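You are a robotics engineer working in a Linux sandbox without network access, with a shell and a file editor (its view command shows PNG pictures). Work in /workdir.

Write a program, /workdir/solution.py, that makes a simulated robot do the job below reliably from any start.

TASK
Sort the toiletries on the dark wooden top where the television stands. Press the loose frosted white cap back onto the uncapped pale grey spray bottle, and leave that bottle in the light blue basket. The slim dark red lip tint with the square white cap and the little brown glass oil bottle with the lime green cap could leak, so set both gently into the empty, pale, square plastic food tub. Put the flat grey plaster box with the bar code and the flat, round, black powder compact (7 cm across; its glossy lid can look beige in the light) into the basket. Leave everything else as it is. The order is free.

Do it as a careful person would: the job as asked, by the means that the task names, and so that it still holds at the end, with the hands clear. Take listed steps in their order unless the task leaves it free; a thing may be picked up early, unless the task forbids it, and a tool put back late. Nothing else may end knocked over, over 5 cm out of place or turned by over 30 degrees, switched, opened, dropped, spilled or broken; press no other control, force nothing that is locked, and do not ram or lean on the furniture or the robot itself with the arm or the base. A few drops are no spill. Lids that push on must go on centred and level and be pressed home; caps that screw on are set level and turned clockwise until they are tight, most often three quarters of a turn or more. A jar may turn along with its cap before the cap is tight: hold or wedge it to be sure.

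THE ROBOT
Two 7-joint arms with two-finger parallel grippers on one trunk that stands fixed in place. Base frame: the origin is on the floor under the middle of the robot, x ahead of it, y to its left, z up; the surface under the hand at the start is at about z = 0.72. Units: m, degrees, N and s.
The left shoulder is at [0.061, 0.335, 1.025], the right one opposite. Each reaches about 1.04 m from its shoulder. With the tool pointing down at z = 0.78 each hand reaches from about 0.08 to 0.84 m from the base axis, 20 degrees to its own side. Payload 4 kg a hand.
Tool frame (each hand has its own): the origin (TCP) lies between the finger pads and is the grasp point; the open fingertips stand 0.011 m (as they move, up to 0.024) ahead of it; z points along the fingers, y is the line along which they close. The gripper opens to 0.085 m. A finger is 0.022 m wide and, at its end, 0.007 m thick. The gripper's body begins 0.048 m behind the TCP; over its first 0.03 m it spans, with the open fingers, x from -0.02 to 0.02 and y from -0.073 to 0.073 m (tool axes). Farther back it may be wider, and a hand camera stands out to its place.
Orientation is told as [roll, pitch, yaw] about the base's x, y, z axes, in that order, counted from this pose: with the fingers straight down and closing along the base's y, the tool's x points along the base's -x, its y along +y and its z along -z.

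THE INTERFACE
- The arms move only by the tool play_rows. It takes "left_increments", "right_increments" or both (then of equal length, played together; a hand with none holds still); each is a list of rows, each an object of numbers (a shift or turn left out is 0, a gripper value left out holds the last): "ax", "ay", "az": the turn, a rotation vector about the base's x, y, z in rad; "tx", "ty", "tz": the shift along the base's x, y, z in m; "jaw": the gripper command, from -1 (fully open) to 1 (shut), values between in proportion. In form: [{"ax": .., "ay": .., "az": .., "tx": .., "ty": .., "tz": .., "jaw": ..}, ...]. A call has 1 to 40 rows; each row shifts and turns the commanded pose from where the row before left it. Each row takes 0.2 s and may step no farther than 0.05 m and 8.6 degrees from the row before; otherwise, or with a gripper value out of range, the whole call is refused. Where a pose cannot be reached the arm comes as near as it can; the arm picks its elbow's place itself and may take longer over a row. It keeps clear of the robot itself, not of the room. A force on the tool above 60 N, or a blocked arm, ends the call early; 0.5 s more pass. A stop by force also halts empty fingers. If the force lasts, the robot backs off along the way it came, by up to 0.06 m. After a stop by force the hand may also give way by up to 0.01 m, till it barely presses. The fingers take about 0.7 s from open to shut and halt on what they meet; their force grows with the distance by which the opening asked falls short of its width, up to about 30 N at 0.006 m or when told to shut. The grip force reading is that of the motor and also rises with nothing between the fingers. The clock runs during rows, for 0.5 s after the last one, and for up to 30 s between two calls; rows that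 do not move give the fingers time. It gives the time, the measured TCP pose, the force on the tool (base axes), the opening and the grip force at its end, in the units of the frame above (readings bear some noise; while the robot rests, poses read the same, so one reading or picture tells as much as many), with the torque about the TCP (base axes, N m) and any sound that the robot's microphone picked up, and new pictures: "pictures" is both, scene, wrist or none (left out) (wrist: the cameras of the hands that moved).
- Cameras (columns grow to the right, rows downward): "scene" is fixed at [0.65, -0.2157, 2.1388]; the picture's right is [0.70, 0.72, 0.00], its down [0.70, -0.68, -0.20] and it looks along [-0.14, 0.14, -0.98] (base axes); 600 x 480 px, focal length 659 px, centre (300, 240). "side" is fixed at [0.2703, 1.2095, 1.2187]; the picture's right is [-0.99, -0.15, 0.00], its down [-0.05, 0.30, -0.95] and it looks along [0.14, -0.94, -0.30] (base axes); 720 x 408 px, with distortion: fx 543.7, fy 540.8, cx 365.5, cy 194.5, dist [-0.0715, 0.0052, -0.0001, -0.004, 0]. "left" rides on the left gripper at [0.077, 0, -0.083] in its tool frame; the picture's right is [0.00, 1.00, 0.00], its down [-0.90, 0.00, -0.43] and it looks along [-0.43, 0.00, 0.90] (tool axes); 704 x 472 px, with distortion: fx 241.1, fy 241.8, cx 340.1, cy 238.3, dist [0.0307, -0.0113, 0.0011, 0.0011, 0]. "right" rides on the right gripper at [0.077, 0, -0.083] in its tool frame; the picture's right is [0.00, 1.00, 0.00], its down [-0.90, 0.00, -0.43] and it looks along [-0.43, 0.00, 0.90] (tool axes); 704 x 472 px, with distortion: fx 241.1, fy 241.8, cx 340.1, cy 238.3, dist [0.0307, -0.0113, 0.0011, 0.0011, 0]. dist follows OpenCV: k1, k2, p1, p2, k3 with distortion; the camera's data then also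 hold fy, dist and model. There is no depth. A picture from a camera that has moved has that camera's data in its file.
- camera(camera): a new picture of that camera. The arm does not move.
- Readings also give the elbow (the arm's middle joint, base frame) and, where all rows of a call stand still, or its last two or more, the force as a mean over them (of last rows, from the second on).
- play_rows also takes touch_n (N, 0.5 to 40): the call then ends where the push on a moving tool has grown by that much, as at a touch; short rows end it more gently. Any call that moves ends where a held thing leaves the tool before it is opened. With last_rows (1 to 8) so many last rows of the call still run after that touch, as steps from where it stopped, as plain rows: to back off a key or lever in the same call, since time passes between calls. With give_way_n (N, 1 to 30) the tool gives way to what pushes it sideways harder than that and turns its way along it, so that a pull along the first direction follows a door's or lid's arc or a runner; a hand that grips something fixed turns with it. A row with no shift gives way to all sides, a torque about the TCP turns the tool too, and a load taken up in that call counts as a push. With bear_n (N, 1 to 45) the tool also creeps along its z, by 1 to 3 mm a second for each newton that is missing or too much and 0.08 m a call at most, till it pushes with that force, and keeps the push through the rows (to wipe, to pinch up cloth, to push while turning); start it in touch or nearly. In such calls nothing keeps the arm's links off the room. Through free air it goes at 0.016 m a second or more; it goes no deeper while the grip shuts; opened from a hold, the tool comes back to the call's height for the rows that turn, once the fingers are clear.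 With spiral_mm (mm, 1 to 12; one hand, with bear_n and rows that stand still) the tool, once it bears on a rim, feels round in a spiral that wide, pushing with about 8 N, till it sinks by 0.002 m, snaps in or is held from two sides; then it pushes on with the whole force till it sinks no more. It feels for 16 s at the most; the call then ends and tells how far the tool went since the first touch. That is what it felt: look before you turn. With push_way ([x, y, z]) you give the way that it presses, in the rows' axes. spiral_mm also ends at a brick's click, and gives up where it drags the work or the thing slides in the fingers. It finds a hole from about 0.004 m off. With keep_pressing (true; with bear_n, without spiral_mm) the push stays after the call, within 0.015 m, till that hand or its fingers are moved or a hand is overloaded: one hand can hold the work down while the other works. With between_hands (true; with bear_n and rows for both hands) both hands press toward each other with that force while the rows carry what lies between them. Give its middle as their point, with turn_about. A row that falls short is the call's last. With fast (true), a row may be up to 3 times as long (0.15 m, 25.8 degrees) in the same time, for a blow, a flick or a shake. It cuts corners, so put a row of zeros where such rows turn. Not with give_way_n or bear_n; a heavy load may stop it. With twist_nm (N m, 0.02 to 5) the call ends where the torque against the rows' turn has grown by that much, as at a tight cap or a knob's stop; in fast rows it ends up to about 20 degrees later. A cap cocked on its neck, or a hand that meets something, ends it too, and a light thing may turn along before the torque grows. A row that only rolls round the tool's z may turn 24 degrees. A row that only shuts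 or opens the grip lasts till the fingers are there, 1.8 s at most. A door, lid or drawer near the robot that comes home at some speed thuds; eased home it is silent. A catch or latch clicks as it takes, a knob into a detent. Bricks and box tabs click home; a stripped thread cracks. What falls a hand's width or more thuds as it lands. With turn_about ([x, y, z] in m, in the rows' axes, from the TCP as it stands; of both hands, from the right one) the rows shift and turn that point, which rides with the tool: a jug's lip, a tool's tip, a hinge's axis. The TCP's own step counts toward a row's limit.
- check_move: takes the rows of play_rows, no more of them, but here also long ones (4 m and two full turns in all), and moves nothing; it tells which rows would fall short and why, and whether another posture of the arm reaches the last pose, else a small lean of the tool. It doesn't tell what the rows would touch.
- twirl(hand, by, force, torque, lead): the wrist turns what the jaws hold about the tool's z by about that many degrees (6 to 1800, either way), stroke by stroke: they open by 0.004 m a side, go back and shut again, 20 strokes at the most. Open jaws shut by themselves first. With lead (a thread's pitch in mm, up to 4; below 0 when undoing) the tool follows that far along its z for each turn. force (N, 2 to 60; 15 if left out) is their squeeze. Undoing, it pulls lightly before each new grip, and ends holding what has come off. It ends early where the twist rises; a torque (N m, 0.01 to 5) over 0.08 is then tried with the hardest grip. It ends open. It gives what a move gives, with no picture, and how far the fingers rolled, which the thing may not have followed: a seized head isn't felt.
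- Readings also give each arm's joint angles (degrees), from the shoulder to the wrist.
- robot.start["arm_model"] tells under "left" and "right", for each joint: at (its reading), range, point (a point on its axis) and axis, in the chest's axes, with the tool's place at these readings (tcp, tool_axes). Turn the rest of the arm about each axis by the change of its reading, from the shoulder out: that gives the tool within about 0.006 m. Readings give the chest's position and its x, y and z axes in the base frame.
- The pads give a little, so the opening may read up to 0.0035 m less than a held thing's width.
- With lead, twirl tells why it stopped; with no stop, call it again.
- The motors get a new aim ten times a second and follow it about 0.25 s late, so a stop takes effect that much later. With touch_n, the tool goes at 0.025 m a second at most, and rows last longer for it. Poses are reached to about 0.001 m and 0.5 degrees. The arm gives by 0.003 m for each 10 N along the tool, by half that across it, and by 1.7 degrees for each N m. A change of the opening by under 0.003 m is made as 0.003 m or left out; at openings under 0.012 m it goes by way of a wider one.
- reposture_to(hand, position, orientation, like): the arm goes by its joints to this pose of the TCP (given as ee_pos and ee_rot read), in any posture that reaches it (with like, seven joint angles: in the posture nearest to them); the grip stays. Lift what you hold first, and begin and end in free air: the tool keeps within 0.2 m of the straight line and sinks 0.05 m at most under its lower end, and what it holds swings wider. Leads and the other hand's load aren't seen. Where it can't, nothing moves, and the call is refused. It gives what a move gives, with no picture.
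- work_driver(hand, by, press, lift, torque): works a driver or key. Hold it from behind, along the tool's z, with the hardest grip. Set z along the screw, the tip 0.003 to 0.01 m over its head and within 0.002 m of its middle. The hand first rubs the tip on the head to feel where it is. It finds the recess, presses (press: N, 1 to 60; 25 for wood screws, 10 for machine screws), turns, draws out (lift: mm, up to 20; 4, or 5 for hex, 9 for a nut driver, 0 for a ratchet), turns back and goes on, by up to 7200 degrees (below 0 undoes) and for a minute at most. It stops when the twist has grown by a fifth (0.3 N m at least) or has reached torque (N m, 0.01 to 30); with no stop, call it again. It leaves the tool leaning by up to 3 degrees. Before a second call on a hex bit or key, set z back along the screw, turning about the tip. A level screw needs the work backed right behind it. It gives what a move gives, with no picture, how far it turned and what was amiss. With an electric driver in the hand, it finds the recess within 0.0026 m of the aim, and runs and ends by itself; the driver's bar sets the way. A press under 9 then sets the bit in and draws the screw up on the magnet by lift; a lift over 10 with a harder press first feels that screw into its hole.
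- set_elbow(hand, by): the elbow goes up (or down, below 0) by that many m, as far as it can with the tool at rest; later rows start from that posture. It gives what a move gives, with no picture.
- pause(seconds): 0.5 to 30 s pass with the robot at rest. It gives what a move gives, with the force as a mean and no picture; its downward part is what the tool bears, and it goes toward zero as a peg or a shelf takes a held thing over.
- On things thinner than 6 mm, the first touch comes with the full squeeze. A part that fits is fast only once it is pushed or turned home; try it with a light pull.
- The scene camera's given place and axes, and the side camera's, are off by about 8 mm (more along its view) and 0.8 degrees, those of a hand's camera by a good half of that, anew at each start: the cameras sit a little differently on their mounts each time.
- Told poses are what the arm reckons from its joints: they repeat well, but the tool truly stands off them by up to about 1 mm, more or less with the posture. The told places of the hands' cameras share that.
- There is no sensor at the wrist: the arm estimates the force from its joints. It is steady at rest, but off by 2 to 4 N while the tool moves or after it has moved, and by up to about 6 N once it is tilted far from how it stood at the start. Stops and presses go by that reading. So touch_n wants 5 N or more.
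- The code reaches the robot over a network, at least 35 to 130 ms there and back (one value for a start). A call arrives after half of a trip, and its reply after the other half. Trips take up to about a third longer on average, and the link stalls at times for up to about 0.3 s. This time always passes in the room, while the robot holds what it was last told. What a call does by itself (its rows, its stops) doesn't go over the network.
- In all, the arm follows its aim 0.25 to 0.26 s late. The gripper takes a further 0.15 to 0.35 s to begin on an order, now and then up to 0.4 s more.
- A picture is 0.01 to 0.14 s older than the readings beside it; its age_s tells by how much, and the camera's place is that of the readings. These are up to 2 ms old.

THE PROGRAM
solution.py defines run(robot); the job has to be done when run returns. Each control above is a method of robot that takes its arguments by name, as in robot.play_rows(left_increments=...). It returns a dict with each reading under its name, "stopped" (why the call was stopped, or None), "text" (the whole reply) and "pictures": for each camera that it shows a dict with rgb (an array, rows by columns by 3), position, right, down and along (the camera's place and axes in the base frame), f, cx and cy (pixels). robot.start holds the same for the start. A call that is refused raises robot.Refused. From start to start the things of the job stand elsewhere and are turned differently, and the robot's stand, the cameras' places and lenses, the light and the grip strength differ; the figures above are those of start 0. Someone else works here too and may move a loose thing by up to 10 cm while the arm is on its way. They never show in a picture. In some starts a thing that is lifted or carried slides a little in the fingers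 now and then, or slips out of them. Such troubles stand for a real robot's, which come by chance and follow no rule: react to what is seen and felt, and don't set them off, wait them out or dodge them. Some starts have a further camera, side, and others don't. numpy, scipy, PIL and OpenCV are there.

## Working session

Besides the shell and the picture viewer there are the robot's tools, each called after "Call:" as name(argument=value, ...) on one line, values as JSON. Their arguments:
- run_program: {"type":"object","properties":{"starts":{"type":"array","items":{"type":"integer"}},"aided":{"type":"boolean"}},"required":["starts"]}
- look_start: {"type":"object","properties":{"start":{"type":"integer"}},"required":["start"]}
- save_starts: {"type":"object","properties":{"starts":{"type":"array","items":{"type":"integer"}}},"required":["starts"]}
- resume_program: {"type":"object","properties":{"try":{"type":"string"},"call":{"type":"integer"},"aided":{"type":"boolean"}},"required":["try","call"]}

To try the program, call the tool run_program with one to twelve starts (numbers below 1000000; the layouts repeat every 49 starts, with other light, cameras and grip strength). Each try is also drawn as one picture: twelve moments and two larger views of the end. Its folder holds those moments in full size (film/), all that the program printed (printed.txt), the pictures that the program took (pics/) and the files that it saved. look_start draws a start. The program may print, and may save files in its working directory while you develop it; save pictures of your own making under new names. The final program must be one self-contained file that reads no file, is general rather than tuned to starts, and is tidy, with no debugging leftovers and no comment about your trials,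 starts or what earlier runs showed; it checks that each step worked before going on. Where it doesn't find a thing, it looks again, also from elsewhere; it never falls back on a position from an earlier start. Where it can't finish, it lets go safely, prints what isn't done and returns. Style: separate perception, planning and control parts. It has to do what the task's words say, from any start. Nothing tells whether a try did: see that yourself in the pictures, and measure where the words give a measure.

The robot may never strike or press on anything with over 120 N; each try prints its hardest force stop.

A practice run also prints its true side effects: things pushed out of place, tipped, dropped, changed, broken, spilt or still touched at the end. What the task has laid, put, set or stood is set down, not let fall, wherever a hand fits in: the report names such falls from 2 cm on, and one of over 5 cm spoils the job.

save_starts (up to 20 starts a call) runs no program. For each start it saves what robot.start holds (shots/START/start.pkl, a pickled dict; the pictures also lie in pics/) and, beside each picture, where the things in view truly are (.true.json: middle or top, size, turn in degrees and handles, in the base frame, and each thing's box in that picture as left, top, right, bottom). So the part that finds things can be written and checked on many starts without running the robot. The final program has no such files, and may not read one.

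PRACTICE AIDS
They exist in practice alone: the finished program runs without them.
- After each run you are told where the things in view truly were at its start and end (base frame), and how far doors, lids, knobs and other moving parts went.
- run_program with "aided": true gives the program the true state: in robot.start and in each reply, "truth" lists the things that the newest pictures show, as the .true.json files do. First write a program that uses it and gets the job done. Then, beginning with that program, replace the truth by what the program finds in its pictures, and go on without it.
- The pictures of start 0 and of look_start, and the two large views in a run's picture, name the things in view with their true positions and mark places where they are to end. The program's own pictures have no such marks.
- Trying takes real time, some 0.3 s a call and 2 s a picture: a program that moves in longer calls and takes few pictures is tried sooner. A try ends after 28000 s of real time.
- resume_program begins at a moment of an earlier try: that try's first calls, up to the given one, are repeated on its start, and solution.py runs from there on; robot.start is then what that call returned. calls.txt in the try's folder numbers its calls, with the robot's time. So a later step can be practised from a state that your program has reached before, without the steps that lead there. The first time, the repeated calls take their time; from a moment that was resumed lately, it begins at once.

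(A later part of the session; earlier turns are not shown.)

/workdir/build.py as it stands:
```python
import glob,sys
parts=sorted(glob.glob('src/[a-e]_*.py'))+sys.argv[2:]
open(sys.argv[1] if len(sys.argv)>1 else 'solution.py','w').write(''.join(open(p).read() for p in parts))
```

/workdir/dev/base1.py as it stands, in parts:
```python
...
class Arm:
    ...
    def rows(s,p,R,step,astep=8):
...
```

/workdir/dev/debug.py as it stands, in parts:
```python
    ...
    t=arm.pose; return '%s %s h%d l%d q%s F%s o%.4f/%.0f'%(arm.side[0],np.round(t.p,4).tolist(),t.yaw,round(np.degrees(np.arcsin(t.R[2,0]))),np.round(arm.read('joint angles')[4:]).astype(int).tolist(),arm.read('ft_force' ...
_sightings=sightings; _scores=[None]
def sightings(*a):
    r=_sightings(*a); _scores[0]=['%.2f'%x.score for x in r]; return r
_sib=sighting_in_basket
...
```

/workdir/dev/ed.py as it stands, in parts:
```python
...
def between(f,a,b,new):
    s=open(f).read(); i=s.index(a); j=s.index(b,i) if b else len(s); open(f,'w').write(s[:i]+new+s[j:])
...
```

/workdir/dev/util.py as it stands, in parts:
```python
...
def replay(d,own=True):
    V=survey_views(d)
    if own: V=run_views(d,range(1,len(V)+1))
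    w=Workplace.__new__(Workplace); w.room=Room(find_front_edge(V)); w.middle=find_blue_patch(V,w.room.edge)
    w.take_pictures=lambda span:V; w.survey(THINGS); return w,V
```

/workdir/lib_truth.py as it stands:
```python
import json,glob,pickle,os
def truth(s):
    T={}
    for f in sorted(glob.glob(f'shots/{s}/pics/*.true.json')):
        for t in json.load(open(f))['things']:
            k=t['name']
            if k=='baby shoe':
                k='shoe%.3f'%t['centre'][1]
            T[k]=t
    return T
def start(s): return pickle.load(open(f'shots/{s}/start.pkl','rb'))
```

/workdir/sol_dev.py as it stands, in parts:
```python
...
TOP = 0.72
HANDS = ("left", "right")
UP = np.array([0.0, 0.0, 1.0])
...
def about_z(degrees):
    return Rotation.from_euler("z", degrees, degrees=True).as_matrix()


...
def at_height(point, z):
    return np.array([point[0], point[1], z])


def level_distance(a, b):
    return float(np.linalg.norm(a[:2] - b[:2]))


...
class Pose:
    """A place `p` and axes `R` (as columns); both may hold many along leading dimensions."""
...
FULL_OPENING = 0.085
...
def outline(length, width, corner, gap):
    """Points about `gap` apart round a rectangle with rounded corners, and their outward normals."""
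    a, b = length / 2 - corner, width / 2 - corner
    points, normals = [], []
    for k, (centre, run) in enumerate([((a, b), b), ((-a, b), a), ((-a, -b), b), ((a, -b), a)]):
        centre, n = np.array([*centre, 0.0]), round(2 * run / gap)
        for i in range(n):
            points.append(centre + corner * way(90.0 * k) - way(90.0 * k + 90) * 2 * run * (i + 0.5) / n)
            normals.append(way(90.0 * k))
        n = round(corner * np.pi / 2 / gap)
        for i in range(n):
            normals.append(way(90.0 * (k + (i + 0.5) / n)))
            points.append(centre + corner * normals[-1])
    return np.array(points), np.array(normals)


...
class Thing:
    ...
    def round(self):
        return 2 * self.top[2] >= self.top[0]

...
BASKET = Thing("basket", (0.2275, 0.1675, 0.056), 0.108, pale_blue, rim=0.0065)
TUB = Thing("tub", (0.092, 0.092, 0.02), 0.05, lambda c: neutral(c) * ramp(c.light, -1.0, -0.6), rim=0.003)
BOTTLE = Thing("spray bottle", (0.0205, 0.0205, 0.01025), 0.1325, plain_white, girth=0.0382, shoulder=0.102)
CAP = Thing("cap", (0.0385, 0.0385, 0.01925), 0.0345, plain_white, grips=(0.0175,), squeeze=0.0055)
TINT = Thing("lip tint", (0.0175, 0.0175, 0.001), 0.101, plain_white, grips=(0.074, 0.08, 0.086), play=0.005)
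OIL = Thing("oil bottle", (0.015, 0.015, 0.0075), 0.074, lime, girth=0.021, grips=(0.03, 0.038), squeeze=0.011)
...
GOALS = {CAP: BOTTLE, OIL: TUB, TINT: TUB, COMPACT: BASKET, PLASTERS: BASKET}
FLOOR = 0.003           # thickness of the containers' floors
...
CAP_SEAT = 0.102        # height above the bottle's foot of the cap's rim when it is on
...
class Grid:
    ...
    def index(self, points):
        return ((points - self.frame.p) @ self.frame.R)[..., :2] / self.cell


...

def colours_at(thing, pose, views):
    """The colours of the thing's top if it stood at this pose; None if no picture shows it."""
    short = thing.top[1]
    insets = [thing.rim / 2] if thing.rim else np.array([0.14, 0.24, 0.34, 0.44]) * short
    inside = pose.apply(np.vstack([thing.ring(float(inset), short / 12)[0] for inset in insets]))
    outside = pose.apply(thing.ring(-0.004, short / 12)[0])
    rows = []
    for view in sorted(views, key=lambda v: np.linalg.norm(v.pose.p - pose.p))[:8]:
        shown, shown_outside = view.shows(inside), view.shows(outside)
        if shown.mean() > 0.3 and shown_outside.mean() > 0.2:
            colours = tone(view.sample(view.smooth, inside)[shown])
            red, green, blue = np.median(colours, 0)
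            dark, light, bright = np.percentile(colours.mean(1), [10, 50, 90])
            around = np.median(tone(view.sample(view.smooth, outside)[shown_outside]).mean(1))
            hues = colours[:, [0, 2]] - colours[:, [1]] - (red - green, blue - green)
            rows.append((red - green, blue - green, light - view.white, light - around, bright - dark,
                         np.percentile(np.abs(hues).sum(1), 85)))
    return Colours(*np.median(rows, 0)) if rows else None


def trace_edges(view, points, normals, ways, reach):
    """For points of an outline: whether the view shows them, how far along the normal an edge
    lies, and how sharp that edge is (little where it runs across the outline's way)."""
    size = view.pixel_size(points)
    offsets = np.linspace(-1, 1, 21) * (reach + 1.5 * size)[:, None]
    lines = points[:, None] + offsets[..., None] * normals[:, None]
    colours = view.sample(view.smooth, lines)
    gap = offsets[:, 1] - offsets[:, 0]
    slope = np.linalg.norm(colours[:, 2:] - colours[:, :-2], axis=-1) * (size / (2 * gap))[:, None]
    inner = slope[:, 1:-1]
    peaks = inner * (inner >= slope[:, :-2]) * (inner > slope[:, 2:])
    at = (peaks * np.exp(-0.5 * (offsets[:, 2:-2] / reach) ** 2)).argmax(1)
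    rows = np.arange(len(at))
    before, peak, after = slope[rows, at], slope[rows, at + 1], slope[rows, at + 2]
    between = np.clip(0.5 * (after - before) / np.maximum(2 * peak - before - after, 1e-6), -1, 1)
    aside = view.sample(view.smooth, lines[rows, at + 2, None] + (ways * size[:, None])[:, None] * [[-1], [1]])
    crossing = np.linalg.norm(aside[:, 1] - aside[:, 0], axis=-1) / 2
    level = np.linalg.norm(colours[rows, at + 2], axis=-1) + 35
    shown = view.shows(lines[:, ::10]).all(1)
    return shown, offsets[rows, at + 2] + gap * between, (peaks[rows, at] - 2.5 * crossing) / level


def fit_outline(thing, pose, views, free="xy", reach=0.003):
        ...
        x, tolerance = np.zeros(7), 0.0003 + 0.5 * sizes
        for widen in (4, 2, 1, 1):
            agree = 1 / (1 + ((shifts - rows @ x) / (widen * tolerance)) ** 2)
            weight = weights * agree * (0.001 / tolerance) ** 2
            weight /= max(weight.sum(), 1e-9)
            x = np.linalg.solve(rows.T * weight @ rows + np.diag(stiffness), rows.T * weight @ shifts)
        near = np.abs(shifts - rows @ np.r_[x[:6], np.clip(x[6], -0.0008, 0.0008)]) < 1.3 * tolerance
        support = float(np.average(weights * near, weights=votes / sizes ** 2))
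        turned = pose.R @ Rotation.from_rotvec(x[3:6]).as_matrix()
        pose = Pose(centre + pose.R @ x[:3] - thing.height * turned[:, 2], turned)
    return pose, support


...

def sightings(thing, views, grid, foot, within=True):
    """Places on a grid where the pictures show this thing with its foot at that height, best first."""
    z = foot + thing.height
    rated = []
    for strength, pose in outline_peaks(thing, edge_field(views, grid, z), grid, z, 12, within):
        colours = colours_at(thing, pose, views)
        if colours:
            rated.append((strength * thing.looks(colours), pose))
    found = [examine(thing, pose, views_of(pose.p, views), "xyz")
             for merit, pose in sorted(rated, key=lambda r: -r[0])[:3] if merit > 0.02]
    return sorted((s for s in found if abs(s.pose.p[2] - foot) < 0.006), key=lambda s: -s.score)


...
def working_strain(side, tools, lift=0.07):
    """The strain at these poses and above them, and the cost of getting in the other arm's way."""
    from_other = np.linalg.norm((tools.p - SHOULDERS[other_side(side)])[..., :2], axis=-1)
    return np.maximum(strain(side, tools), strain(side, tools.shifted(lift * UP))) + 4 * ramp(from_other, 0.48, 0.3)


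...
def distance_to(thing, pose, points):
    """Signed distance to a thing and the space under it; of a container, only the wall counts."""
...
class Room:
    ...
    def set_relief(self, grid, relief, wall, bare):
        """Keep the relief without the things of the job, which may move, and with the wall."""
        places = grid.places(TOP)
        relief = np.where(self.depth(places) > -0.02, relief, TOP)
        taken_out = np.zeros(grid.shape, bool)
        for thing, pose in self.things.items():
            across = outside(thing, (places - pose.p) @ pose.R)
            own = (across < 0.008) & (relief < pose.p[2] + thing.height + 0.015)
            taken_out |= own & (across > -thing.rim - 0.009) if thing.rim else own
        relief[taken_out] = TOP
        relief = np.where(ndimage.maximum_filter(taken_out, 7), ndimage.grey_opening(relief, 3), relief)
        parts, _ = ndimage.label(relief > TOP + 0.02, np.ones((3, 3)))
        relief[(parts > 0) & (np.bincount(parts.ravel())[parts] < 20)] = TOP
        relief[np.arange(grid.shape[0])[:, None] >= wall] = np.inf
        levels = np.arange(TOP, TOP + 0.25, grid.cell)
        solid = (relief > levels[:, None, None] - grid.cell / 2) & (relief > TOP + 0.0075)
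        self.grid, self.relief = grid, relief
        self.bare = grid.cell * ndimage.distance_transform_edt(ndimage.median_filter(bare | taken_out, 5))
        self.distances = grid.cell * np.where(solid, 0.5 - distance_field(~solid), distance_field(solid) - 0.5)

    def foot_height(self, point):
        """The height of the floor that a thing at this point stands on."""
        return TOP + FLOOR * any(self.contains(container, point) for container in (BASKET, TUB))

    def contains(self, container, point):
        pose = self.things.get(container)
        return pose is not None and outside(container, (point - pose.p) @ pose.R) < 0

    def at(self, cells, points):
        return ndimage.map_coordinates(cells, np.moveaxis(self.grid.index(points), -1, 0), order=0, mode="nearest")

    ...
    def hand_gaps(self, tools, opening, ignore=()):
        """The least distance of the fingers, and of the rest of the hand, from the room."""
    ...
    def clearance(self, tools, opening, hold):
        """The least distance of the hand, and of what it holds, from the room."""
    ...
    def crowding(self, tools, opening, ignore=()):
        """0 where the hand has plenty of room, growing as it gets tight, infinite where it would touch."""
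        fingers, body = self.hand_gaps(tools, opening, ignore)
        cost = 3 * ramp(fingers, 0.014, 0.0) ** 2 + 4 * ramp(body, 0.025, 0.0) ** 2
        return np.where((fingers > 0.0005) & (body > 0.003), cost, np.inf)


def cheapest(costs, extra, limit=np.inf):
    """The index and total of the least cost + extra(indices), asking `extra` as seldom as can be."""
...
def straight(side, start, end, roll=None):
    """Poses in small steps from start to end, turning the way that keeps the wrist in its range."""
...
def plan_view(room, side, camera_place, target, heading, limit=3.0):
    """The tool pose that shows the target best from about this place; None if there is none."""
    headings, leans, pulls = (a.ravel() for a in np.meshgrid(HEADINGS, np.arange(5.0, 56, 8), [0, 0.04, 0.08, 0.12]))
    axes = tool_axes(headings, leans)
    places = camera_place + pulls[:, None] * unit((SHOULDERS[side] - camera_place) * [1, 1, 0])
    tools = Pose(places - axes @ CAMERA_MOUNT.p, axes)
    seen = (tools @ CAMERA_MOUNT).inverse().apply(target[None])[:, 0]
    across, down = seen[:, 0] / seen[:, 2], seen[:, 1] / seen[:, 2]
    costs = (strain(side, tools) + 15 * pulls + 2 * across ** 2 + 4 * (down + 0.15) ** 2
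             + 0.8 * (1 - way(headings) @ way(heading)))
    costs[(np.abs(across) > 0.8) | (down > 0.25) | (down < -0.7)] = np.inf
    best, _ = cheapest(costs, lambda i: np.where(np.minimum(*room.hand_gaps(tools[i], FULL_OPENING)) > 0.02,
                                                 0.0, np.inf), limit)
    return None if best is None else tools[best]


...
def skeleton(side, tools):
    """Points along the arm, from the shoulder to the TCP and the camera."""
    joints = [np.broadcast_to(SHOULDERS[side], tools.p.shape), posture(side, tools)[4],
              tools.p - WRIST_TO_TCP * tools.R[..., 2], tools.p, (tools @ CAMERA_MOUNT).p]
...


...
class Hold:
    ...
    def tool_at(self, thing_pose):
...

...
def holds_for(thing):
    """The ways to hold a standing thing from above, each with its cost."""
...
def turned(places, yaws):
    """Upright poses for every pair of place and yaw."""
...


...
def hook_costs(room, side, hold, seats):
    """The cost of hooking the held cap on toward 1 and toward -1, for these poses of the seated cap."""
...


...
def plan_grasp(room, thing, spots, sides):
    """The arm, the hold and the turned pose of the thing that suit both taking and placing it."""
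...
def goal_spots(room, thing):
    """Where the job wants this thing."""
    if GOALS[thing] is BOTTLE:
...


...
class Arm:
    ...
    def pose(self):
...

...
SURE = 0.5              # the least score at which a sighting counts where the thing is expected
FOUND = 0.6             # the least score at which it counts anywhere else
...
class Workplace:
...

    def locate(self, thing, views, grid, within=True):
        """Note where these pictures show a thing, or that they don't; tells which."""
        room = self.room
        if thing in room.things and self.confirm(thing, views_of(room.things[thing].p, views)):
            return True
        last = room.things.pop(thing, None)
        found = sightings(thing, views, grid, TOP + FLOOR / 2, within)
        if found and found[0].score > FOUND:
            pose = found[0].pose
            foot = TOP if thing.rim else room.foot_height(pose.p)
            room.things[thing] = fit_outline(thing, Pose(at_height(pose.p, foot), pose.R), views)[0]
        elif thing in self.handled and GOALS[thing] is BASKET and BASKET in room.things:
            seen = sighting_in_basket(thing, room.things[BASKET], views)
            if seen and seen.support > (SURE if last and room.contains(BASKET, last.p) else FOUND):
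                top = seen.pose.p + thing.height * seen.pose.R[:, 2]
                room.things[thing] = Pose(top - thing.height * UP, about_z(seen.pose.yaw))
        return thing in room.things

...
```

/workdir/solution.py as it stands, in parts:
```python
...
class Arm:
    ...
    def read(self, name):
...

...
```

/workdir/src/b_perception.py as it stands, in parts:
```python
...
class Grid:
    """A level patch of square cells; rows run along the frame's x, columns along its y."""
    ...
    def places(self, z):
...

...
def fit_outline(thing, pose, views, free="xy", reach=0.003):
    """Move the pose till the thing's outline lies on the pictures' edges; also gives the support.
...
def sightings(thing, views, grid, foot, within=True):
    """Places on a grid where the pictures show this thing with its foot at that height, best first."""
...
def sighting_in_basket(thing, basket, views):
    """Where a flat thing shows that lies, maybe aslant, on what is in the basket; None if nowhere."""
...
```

View /workdir/pics/m.png

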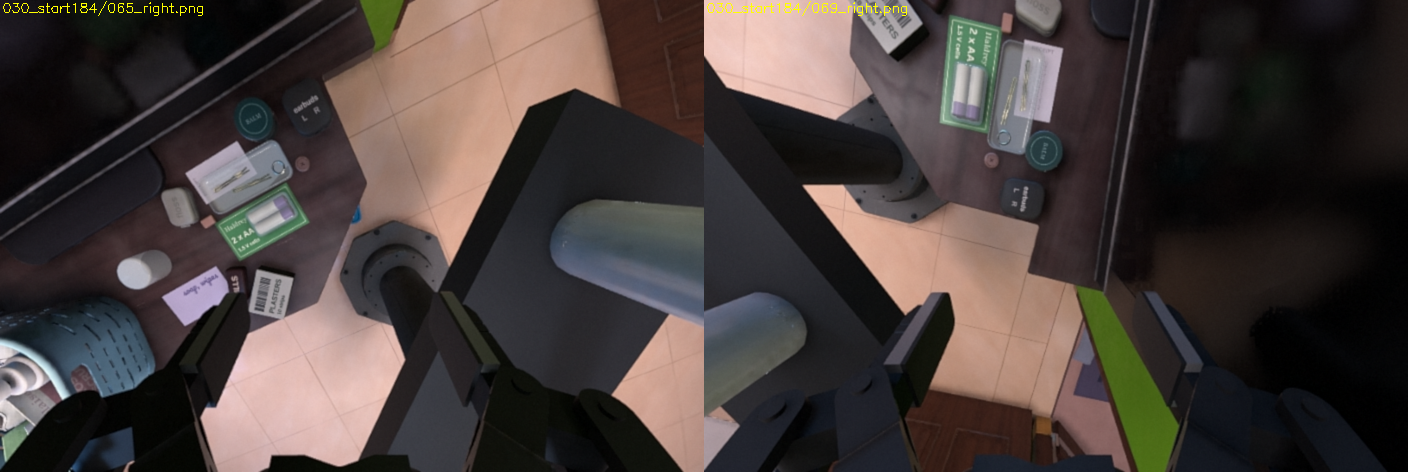

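```bash
cd /workdir; cat > /tmp/e1.py <<'E'
from dev.ed import *
between(J,'        found = sightings(thing, views, grid, TOP + FLOOR / 2, within)','        return thing in room.things\n\n    def confirm','''        on_top, in_basket = best_sighting_on_top(thing, views, grid, within), None
        if thing in self.handled and GOALS[thing] is BASKET and BASKET in room.things:
            in_basket = sighting_in_basket(thing, room.things[BASKET], views)
        expected = last is not None and room.contains(BASKET, last.p)
        if on_top and on_top.score > max(FOUND, in_basket.support if in_basket else 0.0):
            foot = TOP if thing.rim else room.foot_height(on_top.pose.p)
            room.things[thing] = fit_outline(thing, Pose(at_height(on_top.pose.p, foot), on_top.pose.R), views)[0]
        elif in_basket and in_basket.support > (SURE if expected else FOUND):
            top = in_basket.pose.p + thing.height * in_basket.pose.R[:, 2]
            room.things[thing] = Pose(top - thing.height * UP, about_z(in_basket.pose.yaw))
''')
E
grep -h -E "heap" runs/0[2-3]*/log.txt | cut -c1-110 | awk '{print}' | sort -k5 | head -70 | cut -c8-100
```

```text
 heap powder compact ('0.32 1.00', 'err [-195.3, -152.6, 101.3] tilt 0', 25)
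 heap powder compact ('0.37 0.75', 'err [-93.6, -145.7, 45.9] tilt 0', 24)
 heap powder compact ('0.41 0.92', 'err [-95.1, -8.1, 98.8] tilt 0', 18)
 heap powder compact ('0.46 0.75', 'err [-125.1, -119.1, 46.6] tilt 0', 13)
 heap powder compact ('0.47 1.00', 'err [-0.1, 0.0, -2.0] tilt 28', 25)
 heap powder compact ('0.49 0.99', 'err [-1.4, -7.6, 8.4] tilt 24', 21)
 heap powder compact ('0.53 0.85', 'err [-143.3, -116.7, 84.5] tilt 0', 27)
 heap powder compact ('0.58 0.63', 'err [-0.6, -2.0, -8.0] tilt 23', 13)
 heap powder compact ('0.60 0.76', 'err [3.4, 0.9, -19.0] tilt 31', 13)
 heap powder compact ('0.60 0.93', 'err [0.2, -0.0, -3.8] tilt 31', 28)
 heap powder compact ('0.61 0.75', 'err [-0.2, -0.5, -4.0] tilt 25', 24)
 heap powder compact ('0.63 0.65', 'err [-0.4, -0.8, -4.6] tilt 25', 23)
 heap plaster box ('0.64 1.00', 'err [-6.6, 3.1, 0.0] tilt 35', 15)
 heap powder compact ('0.66 0.68', 'err [-1.3, 1.0, -1.3] tilt 25', 25)
 heap powder compact ('0.67 0.55', 'err [-2.2, -0.9, -1.1] tilt 24', 14)
 heap powder compact ('0.67 0.64', 'err [-2.5, 2.0, 2.0] tilt 25', 15)
 heap powder compact ('0.67 0.68', 'err [-0.3, 0.1, -2.0] tilt 25', 18)
 heap powder compact ('0.68 1.00', 'err [0.5, 0.1, -0.9] tilt 25', 21)
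 heap plaster box ('0.68 1.00', 'err [7.7, -1.8, -3.3] tilt 23', 22)
 heap powder compact ('0.69 0.66', 'err [-2.4, 4.7, -0.5] tilt 24', 21)
 heap plaster box ('0.69 1.00', 'err [-0.4, 2.2, -6.5] tilt 21', 3)
 heap plaster box ('0.70 0.74', 'err [1.0, -7.1, -0.3] tilt 22', 17)
 heap powder compact ('0.70 0.90', 'err [-0.5, -1.1, -1.8] tilt 25', 19)
 heap powder compact ('0.70 1.00', 'err [-0.9, -0.2, -0.4] tilt 25', 17)
 heap powder compact ('0.70 1.00', 'err [-1.3, -0.0, -2.4] tilt 25', 18)
 heap powder compact ('0.72 0.66', 'err [-0.8, 2.4, 1.2] tilt 25', 23)
 heap plaster box ('0.72 1.00', 'err [-4.7, 6.2, 4.6] tilt 31', 19)
 heap powder compact ('0.74 0.76', 'err [-0.7, 0.4, -0.4] tilt 25', 20)
 heap powder compact ('0.76 1.00', 'err [-0.1, -0.3, 0.4] tilt 25', 23)
 heap powder compact ('0.76 1.00', 'err [-0.6, 0.6, 3.0] tilt 16', 16)
 heap plaster box ('0.77 0.81', 'err [4.0, -6.6, -4.0] tilt 24', 21)
 heap plaster box ('0.77 1.00', 'err [3.3, -4.8, -2.7] tilt 22', 20)
 heap powder compact ('0.78 1.00', 'err [0.9, -0.8, -0.1] tilt 23', 23)
 heap plaster box ('0.79 0.74', 'err [2.7, -6.1, -1.2] tilt 23', 18)
 heap powder compact ('0.80 1.00', 'err [1.6, 0.8, 0.5] tilt 25', 24)
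 heap powder compact ('0.82 0.30', 'err [0.9, -1.2, 1.5] tilt 23', 24)
 heap powder compact ('0.82 1.00', 'err [0.4, -0.9, 3.0] tilt 21', 23)
 heap plaster box ('0.82 1.00', 'err [6.5, -0.7, -2.3] tilt 22', 21)
 heap powder compact ('0.83 1.00', 'err [-0.2, -0.2, -0.9] tilt 25', 25)
 heap powder compact ('0.83 1.00', 'err [0.6, 0.0, 1.3] tilt 15', 15)
 heap powder compact ('0.83 1.00', 'err [1.1, -0.5, 0.6] tilt 23', 26)
 heap plaster box ('0.83 1.00', 'err [5.0, -0.4, -1.5] tilt 23', 23)
 heap powder compact ('0.84 1.00', 'err [0.8, 0.1, -1.6] tilt 18', 16)
 heap powder compact ('0.85 0.87', 'err [-3.3, 0.1, -0.9] tilt 24', 26)
 heap powder compact ('0.85 0.93', 'err [-1.6, 0.7, 1.8] tilt 23', 25)
 heap powder compact ('0.85 1.00', 'err [0.7, 1.0, -0.7] tilt 24', 26)
 heap powder compact ('0.86 1.00', 'err [0.9, 0.4, -0.1] tilt 25', 26)
 heap plaster box ('0.88 1.00', 'err [0.1, -1.2, -0.2] tilt 26', 26)
 heap powder compact ('0.88 1.00', 'err [0.7, 0.1, 0.4] tilt 24', 26)
 heap powder compact ('0.88 1.00', 'err [0.8, 0.2, 0.4] tilt 25', 23)
 heap powder compact ('0.88 1.00', 'err [0.8, 0.5, -0.2] tilt 25', 27)
 heap powder compact ('0.89 1.00', 'err [-0.3, -0.1, 0.0] tilt 26', 25)
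 heap plaster box ('0.89 1.00', 'err [-0.5, -1.7, 0.8] tilt 22', 16)
 heap plaster box ('0.89 1.00', 'err [-1.9, 0.9, 2.6] tilt 25', 24)
 heap powder compact ('0.89 1.00', 'err [1.1, 0.1, 1.3] tilt 24', 26)
 heap powder compact ('0.90 1.00', 'err [0.2, 0.0, 0.5] tilt 23', 25)
 heap powder compact ('0.90 1.00', 'err [1.0, -1.8, -0.2] tilt 24', 26)
 heap powder compact ('0.90 1.00', 'err [1.4, -0.2, 0.7] tilt 24', 23)
 heap plaster box ('0.91 1.00', 'err [0.5, -0.2, 1.5] tilt 25', 23)
 heap powder compact ('0.92 1.00', 'err [-0.9, -1.4, -0.0] tilt 25', 26)
 heap powder compact ('0.92 1.00', 'err [1.0, -1.2, -0.5] tilt 20', 18)
 heap powder compact ('0.93 0.80', 'err [0.0, -0.3, 0.7] tilt 23', 23)
 heap powder compact ('0.95 1.00', 'err [0.1, -1.0, 1.0] tilt 25', 25)
 heap plaster box ('0.96 1.00', 'err [-1.4, 0.6, 0.4] tilt 24', 23)
 heap plaster box ('0.97 1.00', 'err [1.0, 0.4, 0.9] tilt 23', 21)
```

```bash
cd /workdir; cat > tmp.py <<'E'
from dev.util import *
for d in ['runs/030_start182','runs/026_start133','runs/029_start133']+glob.glob('runs/*start35'):
    try: w,V=replay(d)
    except Exception as e: print(d,e); continue
    room=w.room; thing=TINT; pose=room.things[thing]
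    poses=turned(pose.p[None],pose.yaw+np.arange(0,360,90)); rows=[]
    for side,(hold,cost) in product(HANDS,holds_for(thing)):
        tools=hold.tool_at(poses); st=working_strain(side,tools); f,b=room.hand_gaps(tools,hold.wide,(thing,))
        for i in range(4):
            if np.isfinite(st[i]): rows.append((round(min(f[i]-0.0005,b[i]-0.003)*1000,1),side,int(tools[i].yaw),int(np.degrees(np.arcsin(tools[i].R[2,0]))),round(tools[i].p[2],3),round(f[i]*1000,1),round(b[i]*1000,1),round(float(st[i]),1)))
    rows.sort(reverse=True); print(d,sum(r[0]>0 for r in rows),[tuple(map(lambda x:x if isinstance(x,str) else float(x),r)) for r in rows[:3]])
    try: r=plan_grasp(room,thing,goal_spots(room,thing),HANDS); print('  ok',r[0])
    except Trouble as t: print('  ',t)
    room.things[OIL]=Pose(np.array([0.62,0.423,0.723]),np.eye(3))
    try: r=plan_grasp(room,thing,goal_spots(room,thing),HANDS); print('  ok',r[0])
    except Trouble as t: print('  ',t)
E
python tmp.py | cut -c1-260
```

```text
runs/030_start182 'Workplace' object has no attribute 'surveys'
runs/026_start133 'Workplace' object has no attribute 'surveys'
runs/029_start133 'Workplace' object has no attribute 'surveys'
runs/015_start35 Expected `angles` to be at most 2-dimensional with width equal to number of axes specified, got () for shape
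runs/013_start35 [Errno 2] No such file or directory: 'runs/013_start35/meta.pkl'
```

```bash
cd /workdir; sed -i 's/best_sighting_on_top(thing, views, grid, within)/sighting_on_top(thing, views, grid, within)/' /tmp/e1.py; cat >> /tmp/e1.py <<'E'
sub(B,'''def sightings(thing, views, grid, foot, within=True):
    """Places on a grid where the pictures show this thing with its foot at that height, best first."""
    z = foot + thing.height
''','''def sighting_on_top(thing, views, grid, within):
    """Where on a grid the pictures best show this thing, on the top or a container's floor; None if nowhere."""
    foot = TOP + FLOOR / 2
    z = foot + thing.height
''')
sub(B,'    return sorted((s for s in found if abs(s.pose.p[2] - foot) < 0.006), key=lambda s: -s.score)','    return max((s for s in found if abs(s.pose.p[2] - foot) < 0.006), key=lambda s: s.score, default=None)')
sub(J,'def locate(self, thing, views, grid, within=True):','def locate(self, thing, views, grid, within):')
sub('dev/debug.py','''_sightings=sightings; _scores=[None]
def sightings(*a):
    r=_sightings(*a); _scores[0]=['%.2f'%x.score for x in r]; return r''','''_sightings=sighting_on_top; _scores=[None]
def sighting_on_top(*a):
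    r=_sightings(*a); _scores[0]=r and '%.2f'%r.score; return r''')
sub('dev/util.py','w.take_pictures=lambda span:V;','w.surveys=0; w.handled=set(); w.take_pictures=lambda span:V;')
E
python /tmp/e1.py; python build.py sol_dev.py; python tmp.py | cut -c1-260
```

```text
runs/030_start182 0 [(-0.4, 'right', -65.0, 31.0, 0.834, 0.1, 35.1, 0.8), (-0.4, 'left', -65.0, 31.0, 0.834, 0.1, 35.1, 0.6), (-0.9, 'right', -65.0, 24.0, 0.834, -0.4, 37.3, 0.6)]
   no way to take and place the lip tint
   no way to take and place the lip tint
runs/026_start133 46 [(2.4, 'right', 114.0, 24.0, 0.831, 2.9, 36.6, 0.4), (2.3, 'right', 114.0, 45.0, 0.829, 2.8, 16.5, 0.9), (2.3, 'right', 114.0, 31.0, 0.83, 2.8, 28.7, 0.5)]
  ok left
  ok left
runs/029_start133 46 [(2.9, 'right', 114.0, 45.0, 0.829, 3.4, 15.5, 0.9), (2.4, 'right', 114.0, 24.0, 0.831, 2.9, 35.7, 0.3), (2.3, 'right', 114.0, 31.0, 0.83, 2.8, 27.8, 0.5)]
  ok left
  ok left
runs/015_start35 Expected `angles` to be at most 2-dimensional with width equal to number of axes specified, got () for shape
runs/013_start35 [Errno 2] No such file or directory: 'runs/013_start35/meta.pkl'
```

```bash
cd /workdir; cat > tmp.py <<'E'
from dev.util import *
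ims=[]
for d in ['runs/030_start182','runs/026_start133']+sorted(glob.glob('runs/030*'))[:4]:
    if '163' in d: continue
    w,V=replay(d)
    room=w.room; thing=TINT; pose=room.things[thing]
    g=Grid(Pose(at_height(pose.p,0)-pose.R@[0.05,0.05,0],pose.R),(100,100),0.001)
    h=room.at(room.relief,g.places(TOP)); im=cv2.applyColorMap(np.uint8(np.clip((h-0.76)/0.08,0,1)*255),cv2.COLORMAP_JET)
    P=g.places(0.81); im[distance_to(BASKET,room.things[BASKET],P)<0]=255; im[distance_to(TINT,pose,P)<0]=0
    ims.append(im)
    poses=turned(pose.p[None],pose.yaw+np.arange(0,360,90)); rows=[]
    for side,(hold,cost) in product(HANDS,holds_for(thing)):
        tools=hold.tool_at(poses); st=working_strain(side,tools); f,b=room.hand_gaps(tools,hold.wide,(thing,))
        rows+=[min(f[i]-0.0005,b[i]-0.003)*1000 for i in range(4) if np.isfinite(st[i])]
    print(d,round(max(rows),1),sum(r>0 for r in rows))
cv2.imwrite('pics/m.png',cv2.resize(np.hstack(ims),None,fx=2.2,fy=2.2,interpolation=0))
E
python tmp.py | cut -c1-260
```

```text
runs/030_start182 -0.4 0
runs/026_start133 2.4 46
runs/030_start147 4.3 67
runs/030_start148 3.5 64
runs/030_start158 2.7 30
runs/030_start159 2.7 23
```

View /workdir/pics/m.png

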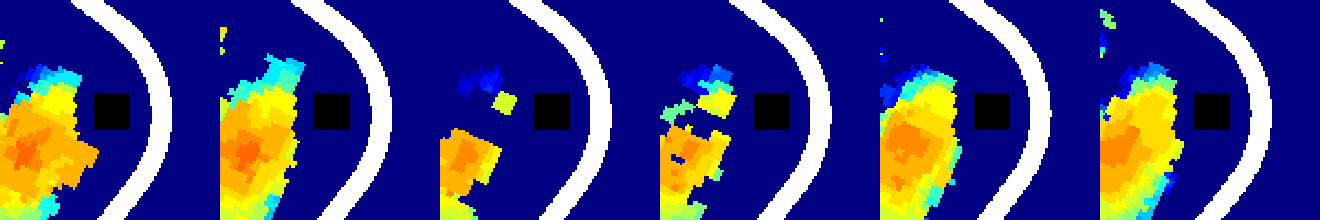

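```bash
cd /workdir; python build.py; python -m pyflakes solution.py 2>&1 | head; awk 'length>120{print FILENAME":"FNR": "length": "$0}' src/*.py; python - <<'E'
import ast,re
s=open('solution.py').read(); t=ast.parse(s)
names=[n.name for n in ast.walk(t) if isinstance(n,(ast.FunctionDef,ast.ClassDef))]+[a.asname or a.name for n in ast.walk(t) if isinstance(n,(ast.Import,ast.ImportFrom)) for a in n.names]+[x.id for n in t.body if isinstance(n,ast.Assign) for y in n.targets for x in ast.walk(y) if isinstance(x,ast.Name)]
print([n for n in names if len(re.findall(r'\b'+n+r'\b',s))<2])
for f in ast.walk(t):
    if isinstance(f,ast.FunctionDef):
        st={x.id for x in ast.walk(f) if isinstance(x,ast.Name) and isinstance(x.ctx,ast.Store)}|{a.arg for a in f.args.args}
        ld={x.id for x in ast.walk(f) if isinstance(x,ast.Name) and isinstance(x.ctx,ast.Load)}
        if st-ld-{'_','self'}: print(f.name,st-ld)
        if st&set(names)-{'_'}: print('  shadows',f.name,st&{n.name for n in t.body if isinstance(n,(ast.FunctionDef,ast.ClassDef))})
E
```

```text
python3.13: No module named pyflakes
src/c_planning.py:336: 123:     swept = [skeleton(other, straight(other, a, b)[::-4]).reshape(-1, 3) for a, b in zip(others, others[1:] + others[-1:])]
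src/c_planning.py:342: 121:     free = off_trunk & (from_shoulder > 0.2) & (depth < 0.09) & (np.minimum(*room.hand_gaps(tools, FULL_OPENING)) > 0.03)
src/c_planning.py:421: 121:     keys = np.array([(0.003, 0.008, 14), (0.003, 0.0027, 14), (-0.002, 0.0027, 14), (-0.002, -0.003, 0), (0, -0.004, 0)])
src/c_planning.py:441: 123:             return room.crowding(tools[i], hold.loose, (CAP, BOTTLE)) + np.minimum(*hook_costs(room, side, hold, poses[i]))
src/c_planning.py:460: 121:         best, cost = cheapest(cost + working_strain(side, tools), lambda i: room.crowding(tools[i], hold.wide, (thing,)))
src/e_job.py:165: 125:         contents = [t for t in room.things if thing is TUB and t not in (TUB, held) and room.contains(TUB, room.things[t].p)]
src/e_job.py:188: 125:         return bool(cap and bottle) and level_distance(cap.p, bottle.p) < 0.01 and cap.p[2] - bottle.p[2] < CAP_SEAT + height
['__getitem__', '__matmul__']
  shadows fingertip set()
  shadows hand_links set()
  shadows outline {'run'}
  shadows find_front_edge set()
  shadows fingertip_rays set()
  shadows edge_field set()
  shadows outline_peaks set()
  shadows colours_at {'outside'}
  shadows trace_edges set()
  shadows fit_outline {'turned'}
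  shadows examine set()
  shadows sighting_on_top set()
  shadows best_sighting set()
  shadows sighting_in_fingers set()
  shadows sighting_in_basket set()
  shadows disparities set()
  shadows stereo_points set()
  shadows find_wall set()
  shadows strain set()
  shadows hand_balls set()
  shadows distance_to set()
  shadows straight set()
  shadows plan_path set()
  shadows plan_view set()
  shadows plan_glances set()
  shadows plan_stations set()
  shadows plan_survey_view set()
  shadows plan_parking set()
  shadows holds_for set()
  shadows turned set()
  shadows hook set()
  shadows plan_grasp set()
  shadows tub_spots set()
  shadows basket_spots set()
  shadows spare_spots set()
  shadows plan_press set()
  shadows jaw_command set()
  shadows __getitem__ set()
  shadows __init__ set()
  shadows flatten set()
  shadows strip set()
  shadows set_relief set()
  shadows contains set()
  shadows surface set()
  shadows gaps set()
  shadows hand_gaps set()
  shadows clearance set()
  shadows crowding set()
  shadows open_to set()
  shadows get_ready set()
  shadows take_pictures set()
  shadows reach_for set()
  shadows take set()
  shadows aim set()
  shadows set_down set()
  shadows release set()
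  shadows put set()
  shadows put_aside set()
```

```bash
cd /workdir; cat > /tmp/e1.py <<'E'
from dev.ed import *
sub(C,"    swept = [skeleton(other, straight(other, a, b)[::-4]).reshape(-1, 3) for a, b in zip(others, others[1:] + others[-1:])]\n",
"    legs = zip(others, others[1:] + others[-1:])\n    swept = [skeleton(other, straight(other, a, b)[::-4]).reshape(-1, 3) for a, b in legs]\n")
sub(C,"    free = off_trunk & (from_shoulder > 0.2) & (depth < 0.09) & (np.minimum(*room.hand_gaps(tools, FULL_OPENING)) > 0.03)\n",
"    free = off_trunk & (from_shoulder > 0.2) & (depth < 0.09) & (room.clearance(tools, FULL_OPENING, None) > 0.03)\n")
sub(C,"""    best, _ = cheapest(costs, lambda i: np.where(np.minimum(*room.hand_gaps(tools[i], FULL_OPENING)) > 0.02,
                                                 0.0, np.inf), limit)
""","""    best, _ = cheapest(costs, lambda i: np.where(room.clearance(tools[i], FULL_OPENING, None) > 0.02, 0, np.inf), limit)
""")
sub(C,"    keys = np.array([(0.003, 0.008, 14), (0.003, 0.0027, 14), (-0.002, 0.0027, 14), (-0.002, -0.003, 0), (0, -0.004, 0)])\n",
"    keys = np.array([(0.003, 0.008, 14), (0.003, 0.0027, 14), (-0.002, 0.0027, 14),\n                     (-0.002, -0.003, 0), (0.0, -0.004, 0)])\n")
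sub(C,"            return room.crowding(tools[i], hold.loose, (CAP, BOTTLE)) + np.minimum(*hook_costs(room, side, hold, poses[i]))\n",
"            hooking = np.minimum(*hook_costs(room, side, hold, poses[i]))\n            return room.crowding(tools[i], hold.loose, (CAP, BOTTLE)) + hooking\n")
sub(C,"        best, cost = cheapest(cost + working_strain(side, tools), lambda i: room.crowding(tools[i], hold.wide, (thing,)))\n",
"        best, cost = cheapest(cost + working_strain(side, tools),\n                              lambda i: room.crowding(tools[i], hold.wide, (thing,)))\n")
sub(J,"        contents = [t for t in room.things if thing is TUB and t not in (TUB, held) and room.contains(TUB, room.things[t].p)]\n",
"        contents = [other for other, pose in room.things.items()\n                    if thing is TUB and other not in (TUB, held) and room.contains(TUB, pose.p)]\n")
sub(J,"        return bool(cap and bottle) and level_distance(cap.p, bottle.p) < 0.01 and cap.p[2] - bottle.p[2] < CAP_SEAT + height\n",
"        if cap is None or bottle is None:\n            return False\n        return level_distance(cap.p, bottle.p) < 0.01 and cap.p[2] - bottle.p[2] < CAP_SEAT + height\n")
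sub(A,"for k, (centre, run) in enumerate","for k, (centre, half) in enumerate")
sub(A,"round(2 * run / gap)","round(2 * half / gap)")
sub(A,"* 2 * run * (i + 0.5)","* 2 * half * (i + 0.5)")
s=open(B).read(); i=s.index('def colours_at'); j=s.index('def trace_edges'); body=s[i:j]
body=body.replace('shown_outside','shown_beside').replace('outside','beside')
open(B,'w').write(s[:i]+body+s[j:])
sub(B,"""        turned = pose.R @ Rotation.from_rotvec(x[3:6]).as_matrix()
        pose = Pose(centre + pose.R @ x[:3] - thing.height * turned[:, 2], turned)""","""        axes = pose.R @ Rotation.from_rotvec(x[3:6]).as_matrix()
        pose = Pose(centre + pose.R @ x[:3] - thing.height * axes[:, 2], axes)""")
sub(C,'"""Keep the relief without the things of the job, which may move, and with the wall."""','"""Keep the relief, with the wall and without the things of the job, and where the wood is bare."""')
E
python /tmp/e1.py; python build.py; python build.py sol_dev.py; awk 'length>120{print FILENAME":"FNR": "length": "$0}' src/*.py; sed -n '/^def colours_at/,/^def trace_edges/p' solution.py; sed -n '/    def locate/,/    def confirm/p' solution.py; python -c "import solution"; grep -n -i -E "truth|open\(|debug|start [0-9]" solution.py; grep -B3 -A3 "!!" runs/030_start159/log.txt | cut -c1-170
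```

```text
def colours_at(thing, pose, views):
    """The colours of the thing's top if it stood at this pose; None if no picture shows it."""
    short = thing.top[1]
    insets = [thing.rim / 2] if thing.rim else np.array([0.14, 0.24, 0.34, 0.44]) * short
    inside = pose.apply(np.vstack([thing.ring(float(inset), short / 12)[0] for inset in insets]))
    beside = pose.apply(thing.ring(-0.004, short / 12)[0])
    rows = []
    for view in sorted(views, key=lambda v: np.linalg.norm(v.pose.p - pose.p))[:8]:
        shown, shown_beside = view.shows(inside), view.shows(beside)
        if shown.mean() > 0.3 and shown_beside.mean() > 0.2:
            colours = tone(view.sample(view.smooth, inside)[shown])
            red, green, blue = np.median(colours, 0)
            dark, light, bright = np.percentile(colours.mean(1), [10, 50, 90])
            around = np.median(tone(view.sample(view.smooth, beside)[shown_beside]).mean(1))
            hues = colours[:, [0, 2]] - colours[:, [1]] - (red - green, blue - green)
            rows.append((red - green, blue - green, light - view.white, light - around, bright - dark,
                         np.percentile(np.abs(hues).sum(1), 85)))
    return Colours(*np.median(rows, 0)) if rows else None


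def trace_edges(view, points, normals, ways, reach):
    def locate(self, thing, views, grid, within):
        """Note where these pictures show a thing, or that they don't; tells which."""
        room = self.room
        if thing in room.things and self.confirm(thing, views_of(room.things[thing].p, views)):
            return True
        last = room.things.pop(thing, None)
        on_top, in_basket = sighting_on_top(thing, views, grid, within), None
        if thing in self.handled and GOALS[thing] is BASKET and BASKET in room.things:
            in_basket = sighting_in_basket(thing, room.things[BASKET], views)
        expected = last is not None and room.contains(BASKET, last.p)
        if on_top and on_top.score > max(FOUND, in_basket.support if in_basket else 0.0):
            foot = TOP if thing.rim else room.foot_height(on_top.pose.p)
            room.things[thing] = fit_outline(thing, Pose(at_height(on_top.pose.p, foot), on_top.pose.R), views)[0]
        elif in_basket and in_basket.support > (SURE if expected else FOUND):
            top = in_basket.pose.p + thing.height * in_basket.pose.R[:, 2]
            room.things[thing] = Pose(top - thing.height * UP, about_z(in_basket.pose.yaw))
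        return thing in room.things

    def confirm(self, thing, views):
242.3   grip l [0.4484, 0.6768, 0.7406] h19 l0 q[-11, 40, 31] F[-0.7, -0.7, 1.3] o0.0672/21
242.3 confirm#38 powder compact True 0.75 0.90 err [-0.4, 0.7, -0.5] tilt 0
245.6    X#219 play_rows heard: thud | stopped in row 5 (left hand): the held thing left the tool; the commanded pose is now the measur
248.9 !! Trouble the powder compact slipped out of the fingers
298.8 confirm#54 basket True 0.91 1.00 err [0.2, 0.1, -0.0] tilt 0
298.8 locate basket err [0.2, 0.1, -0.0] tilt 0 None
298.8 confirm#54 tub True 0.93 1.00 err [-0.3, 0.3, 0.0] tilt 0
```

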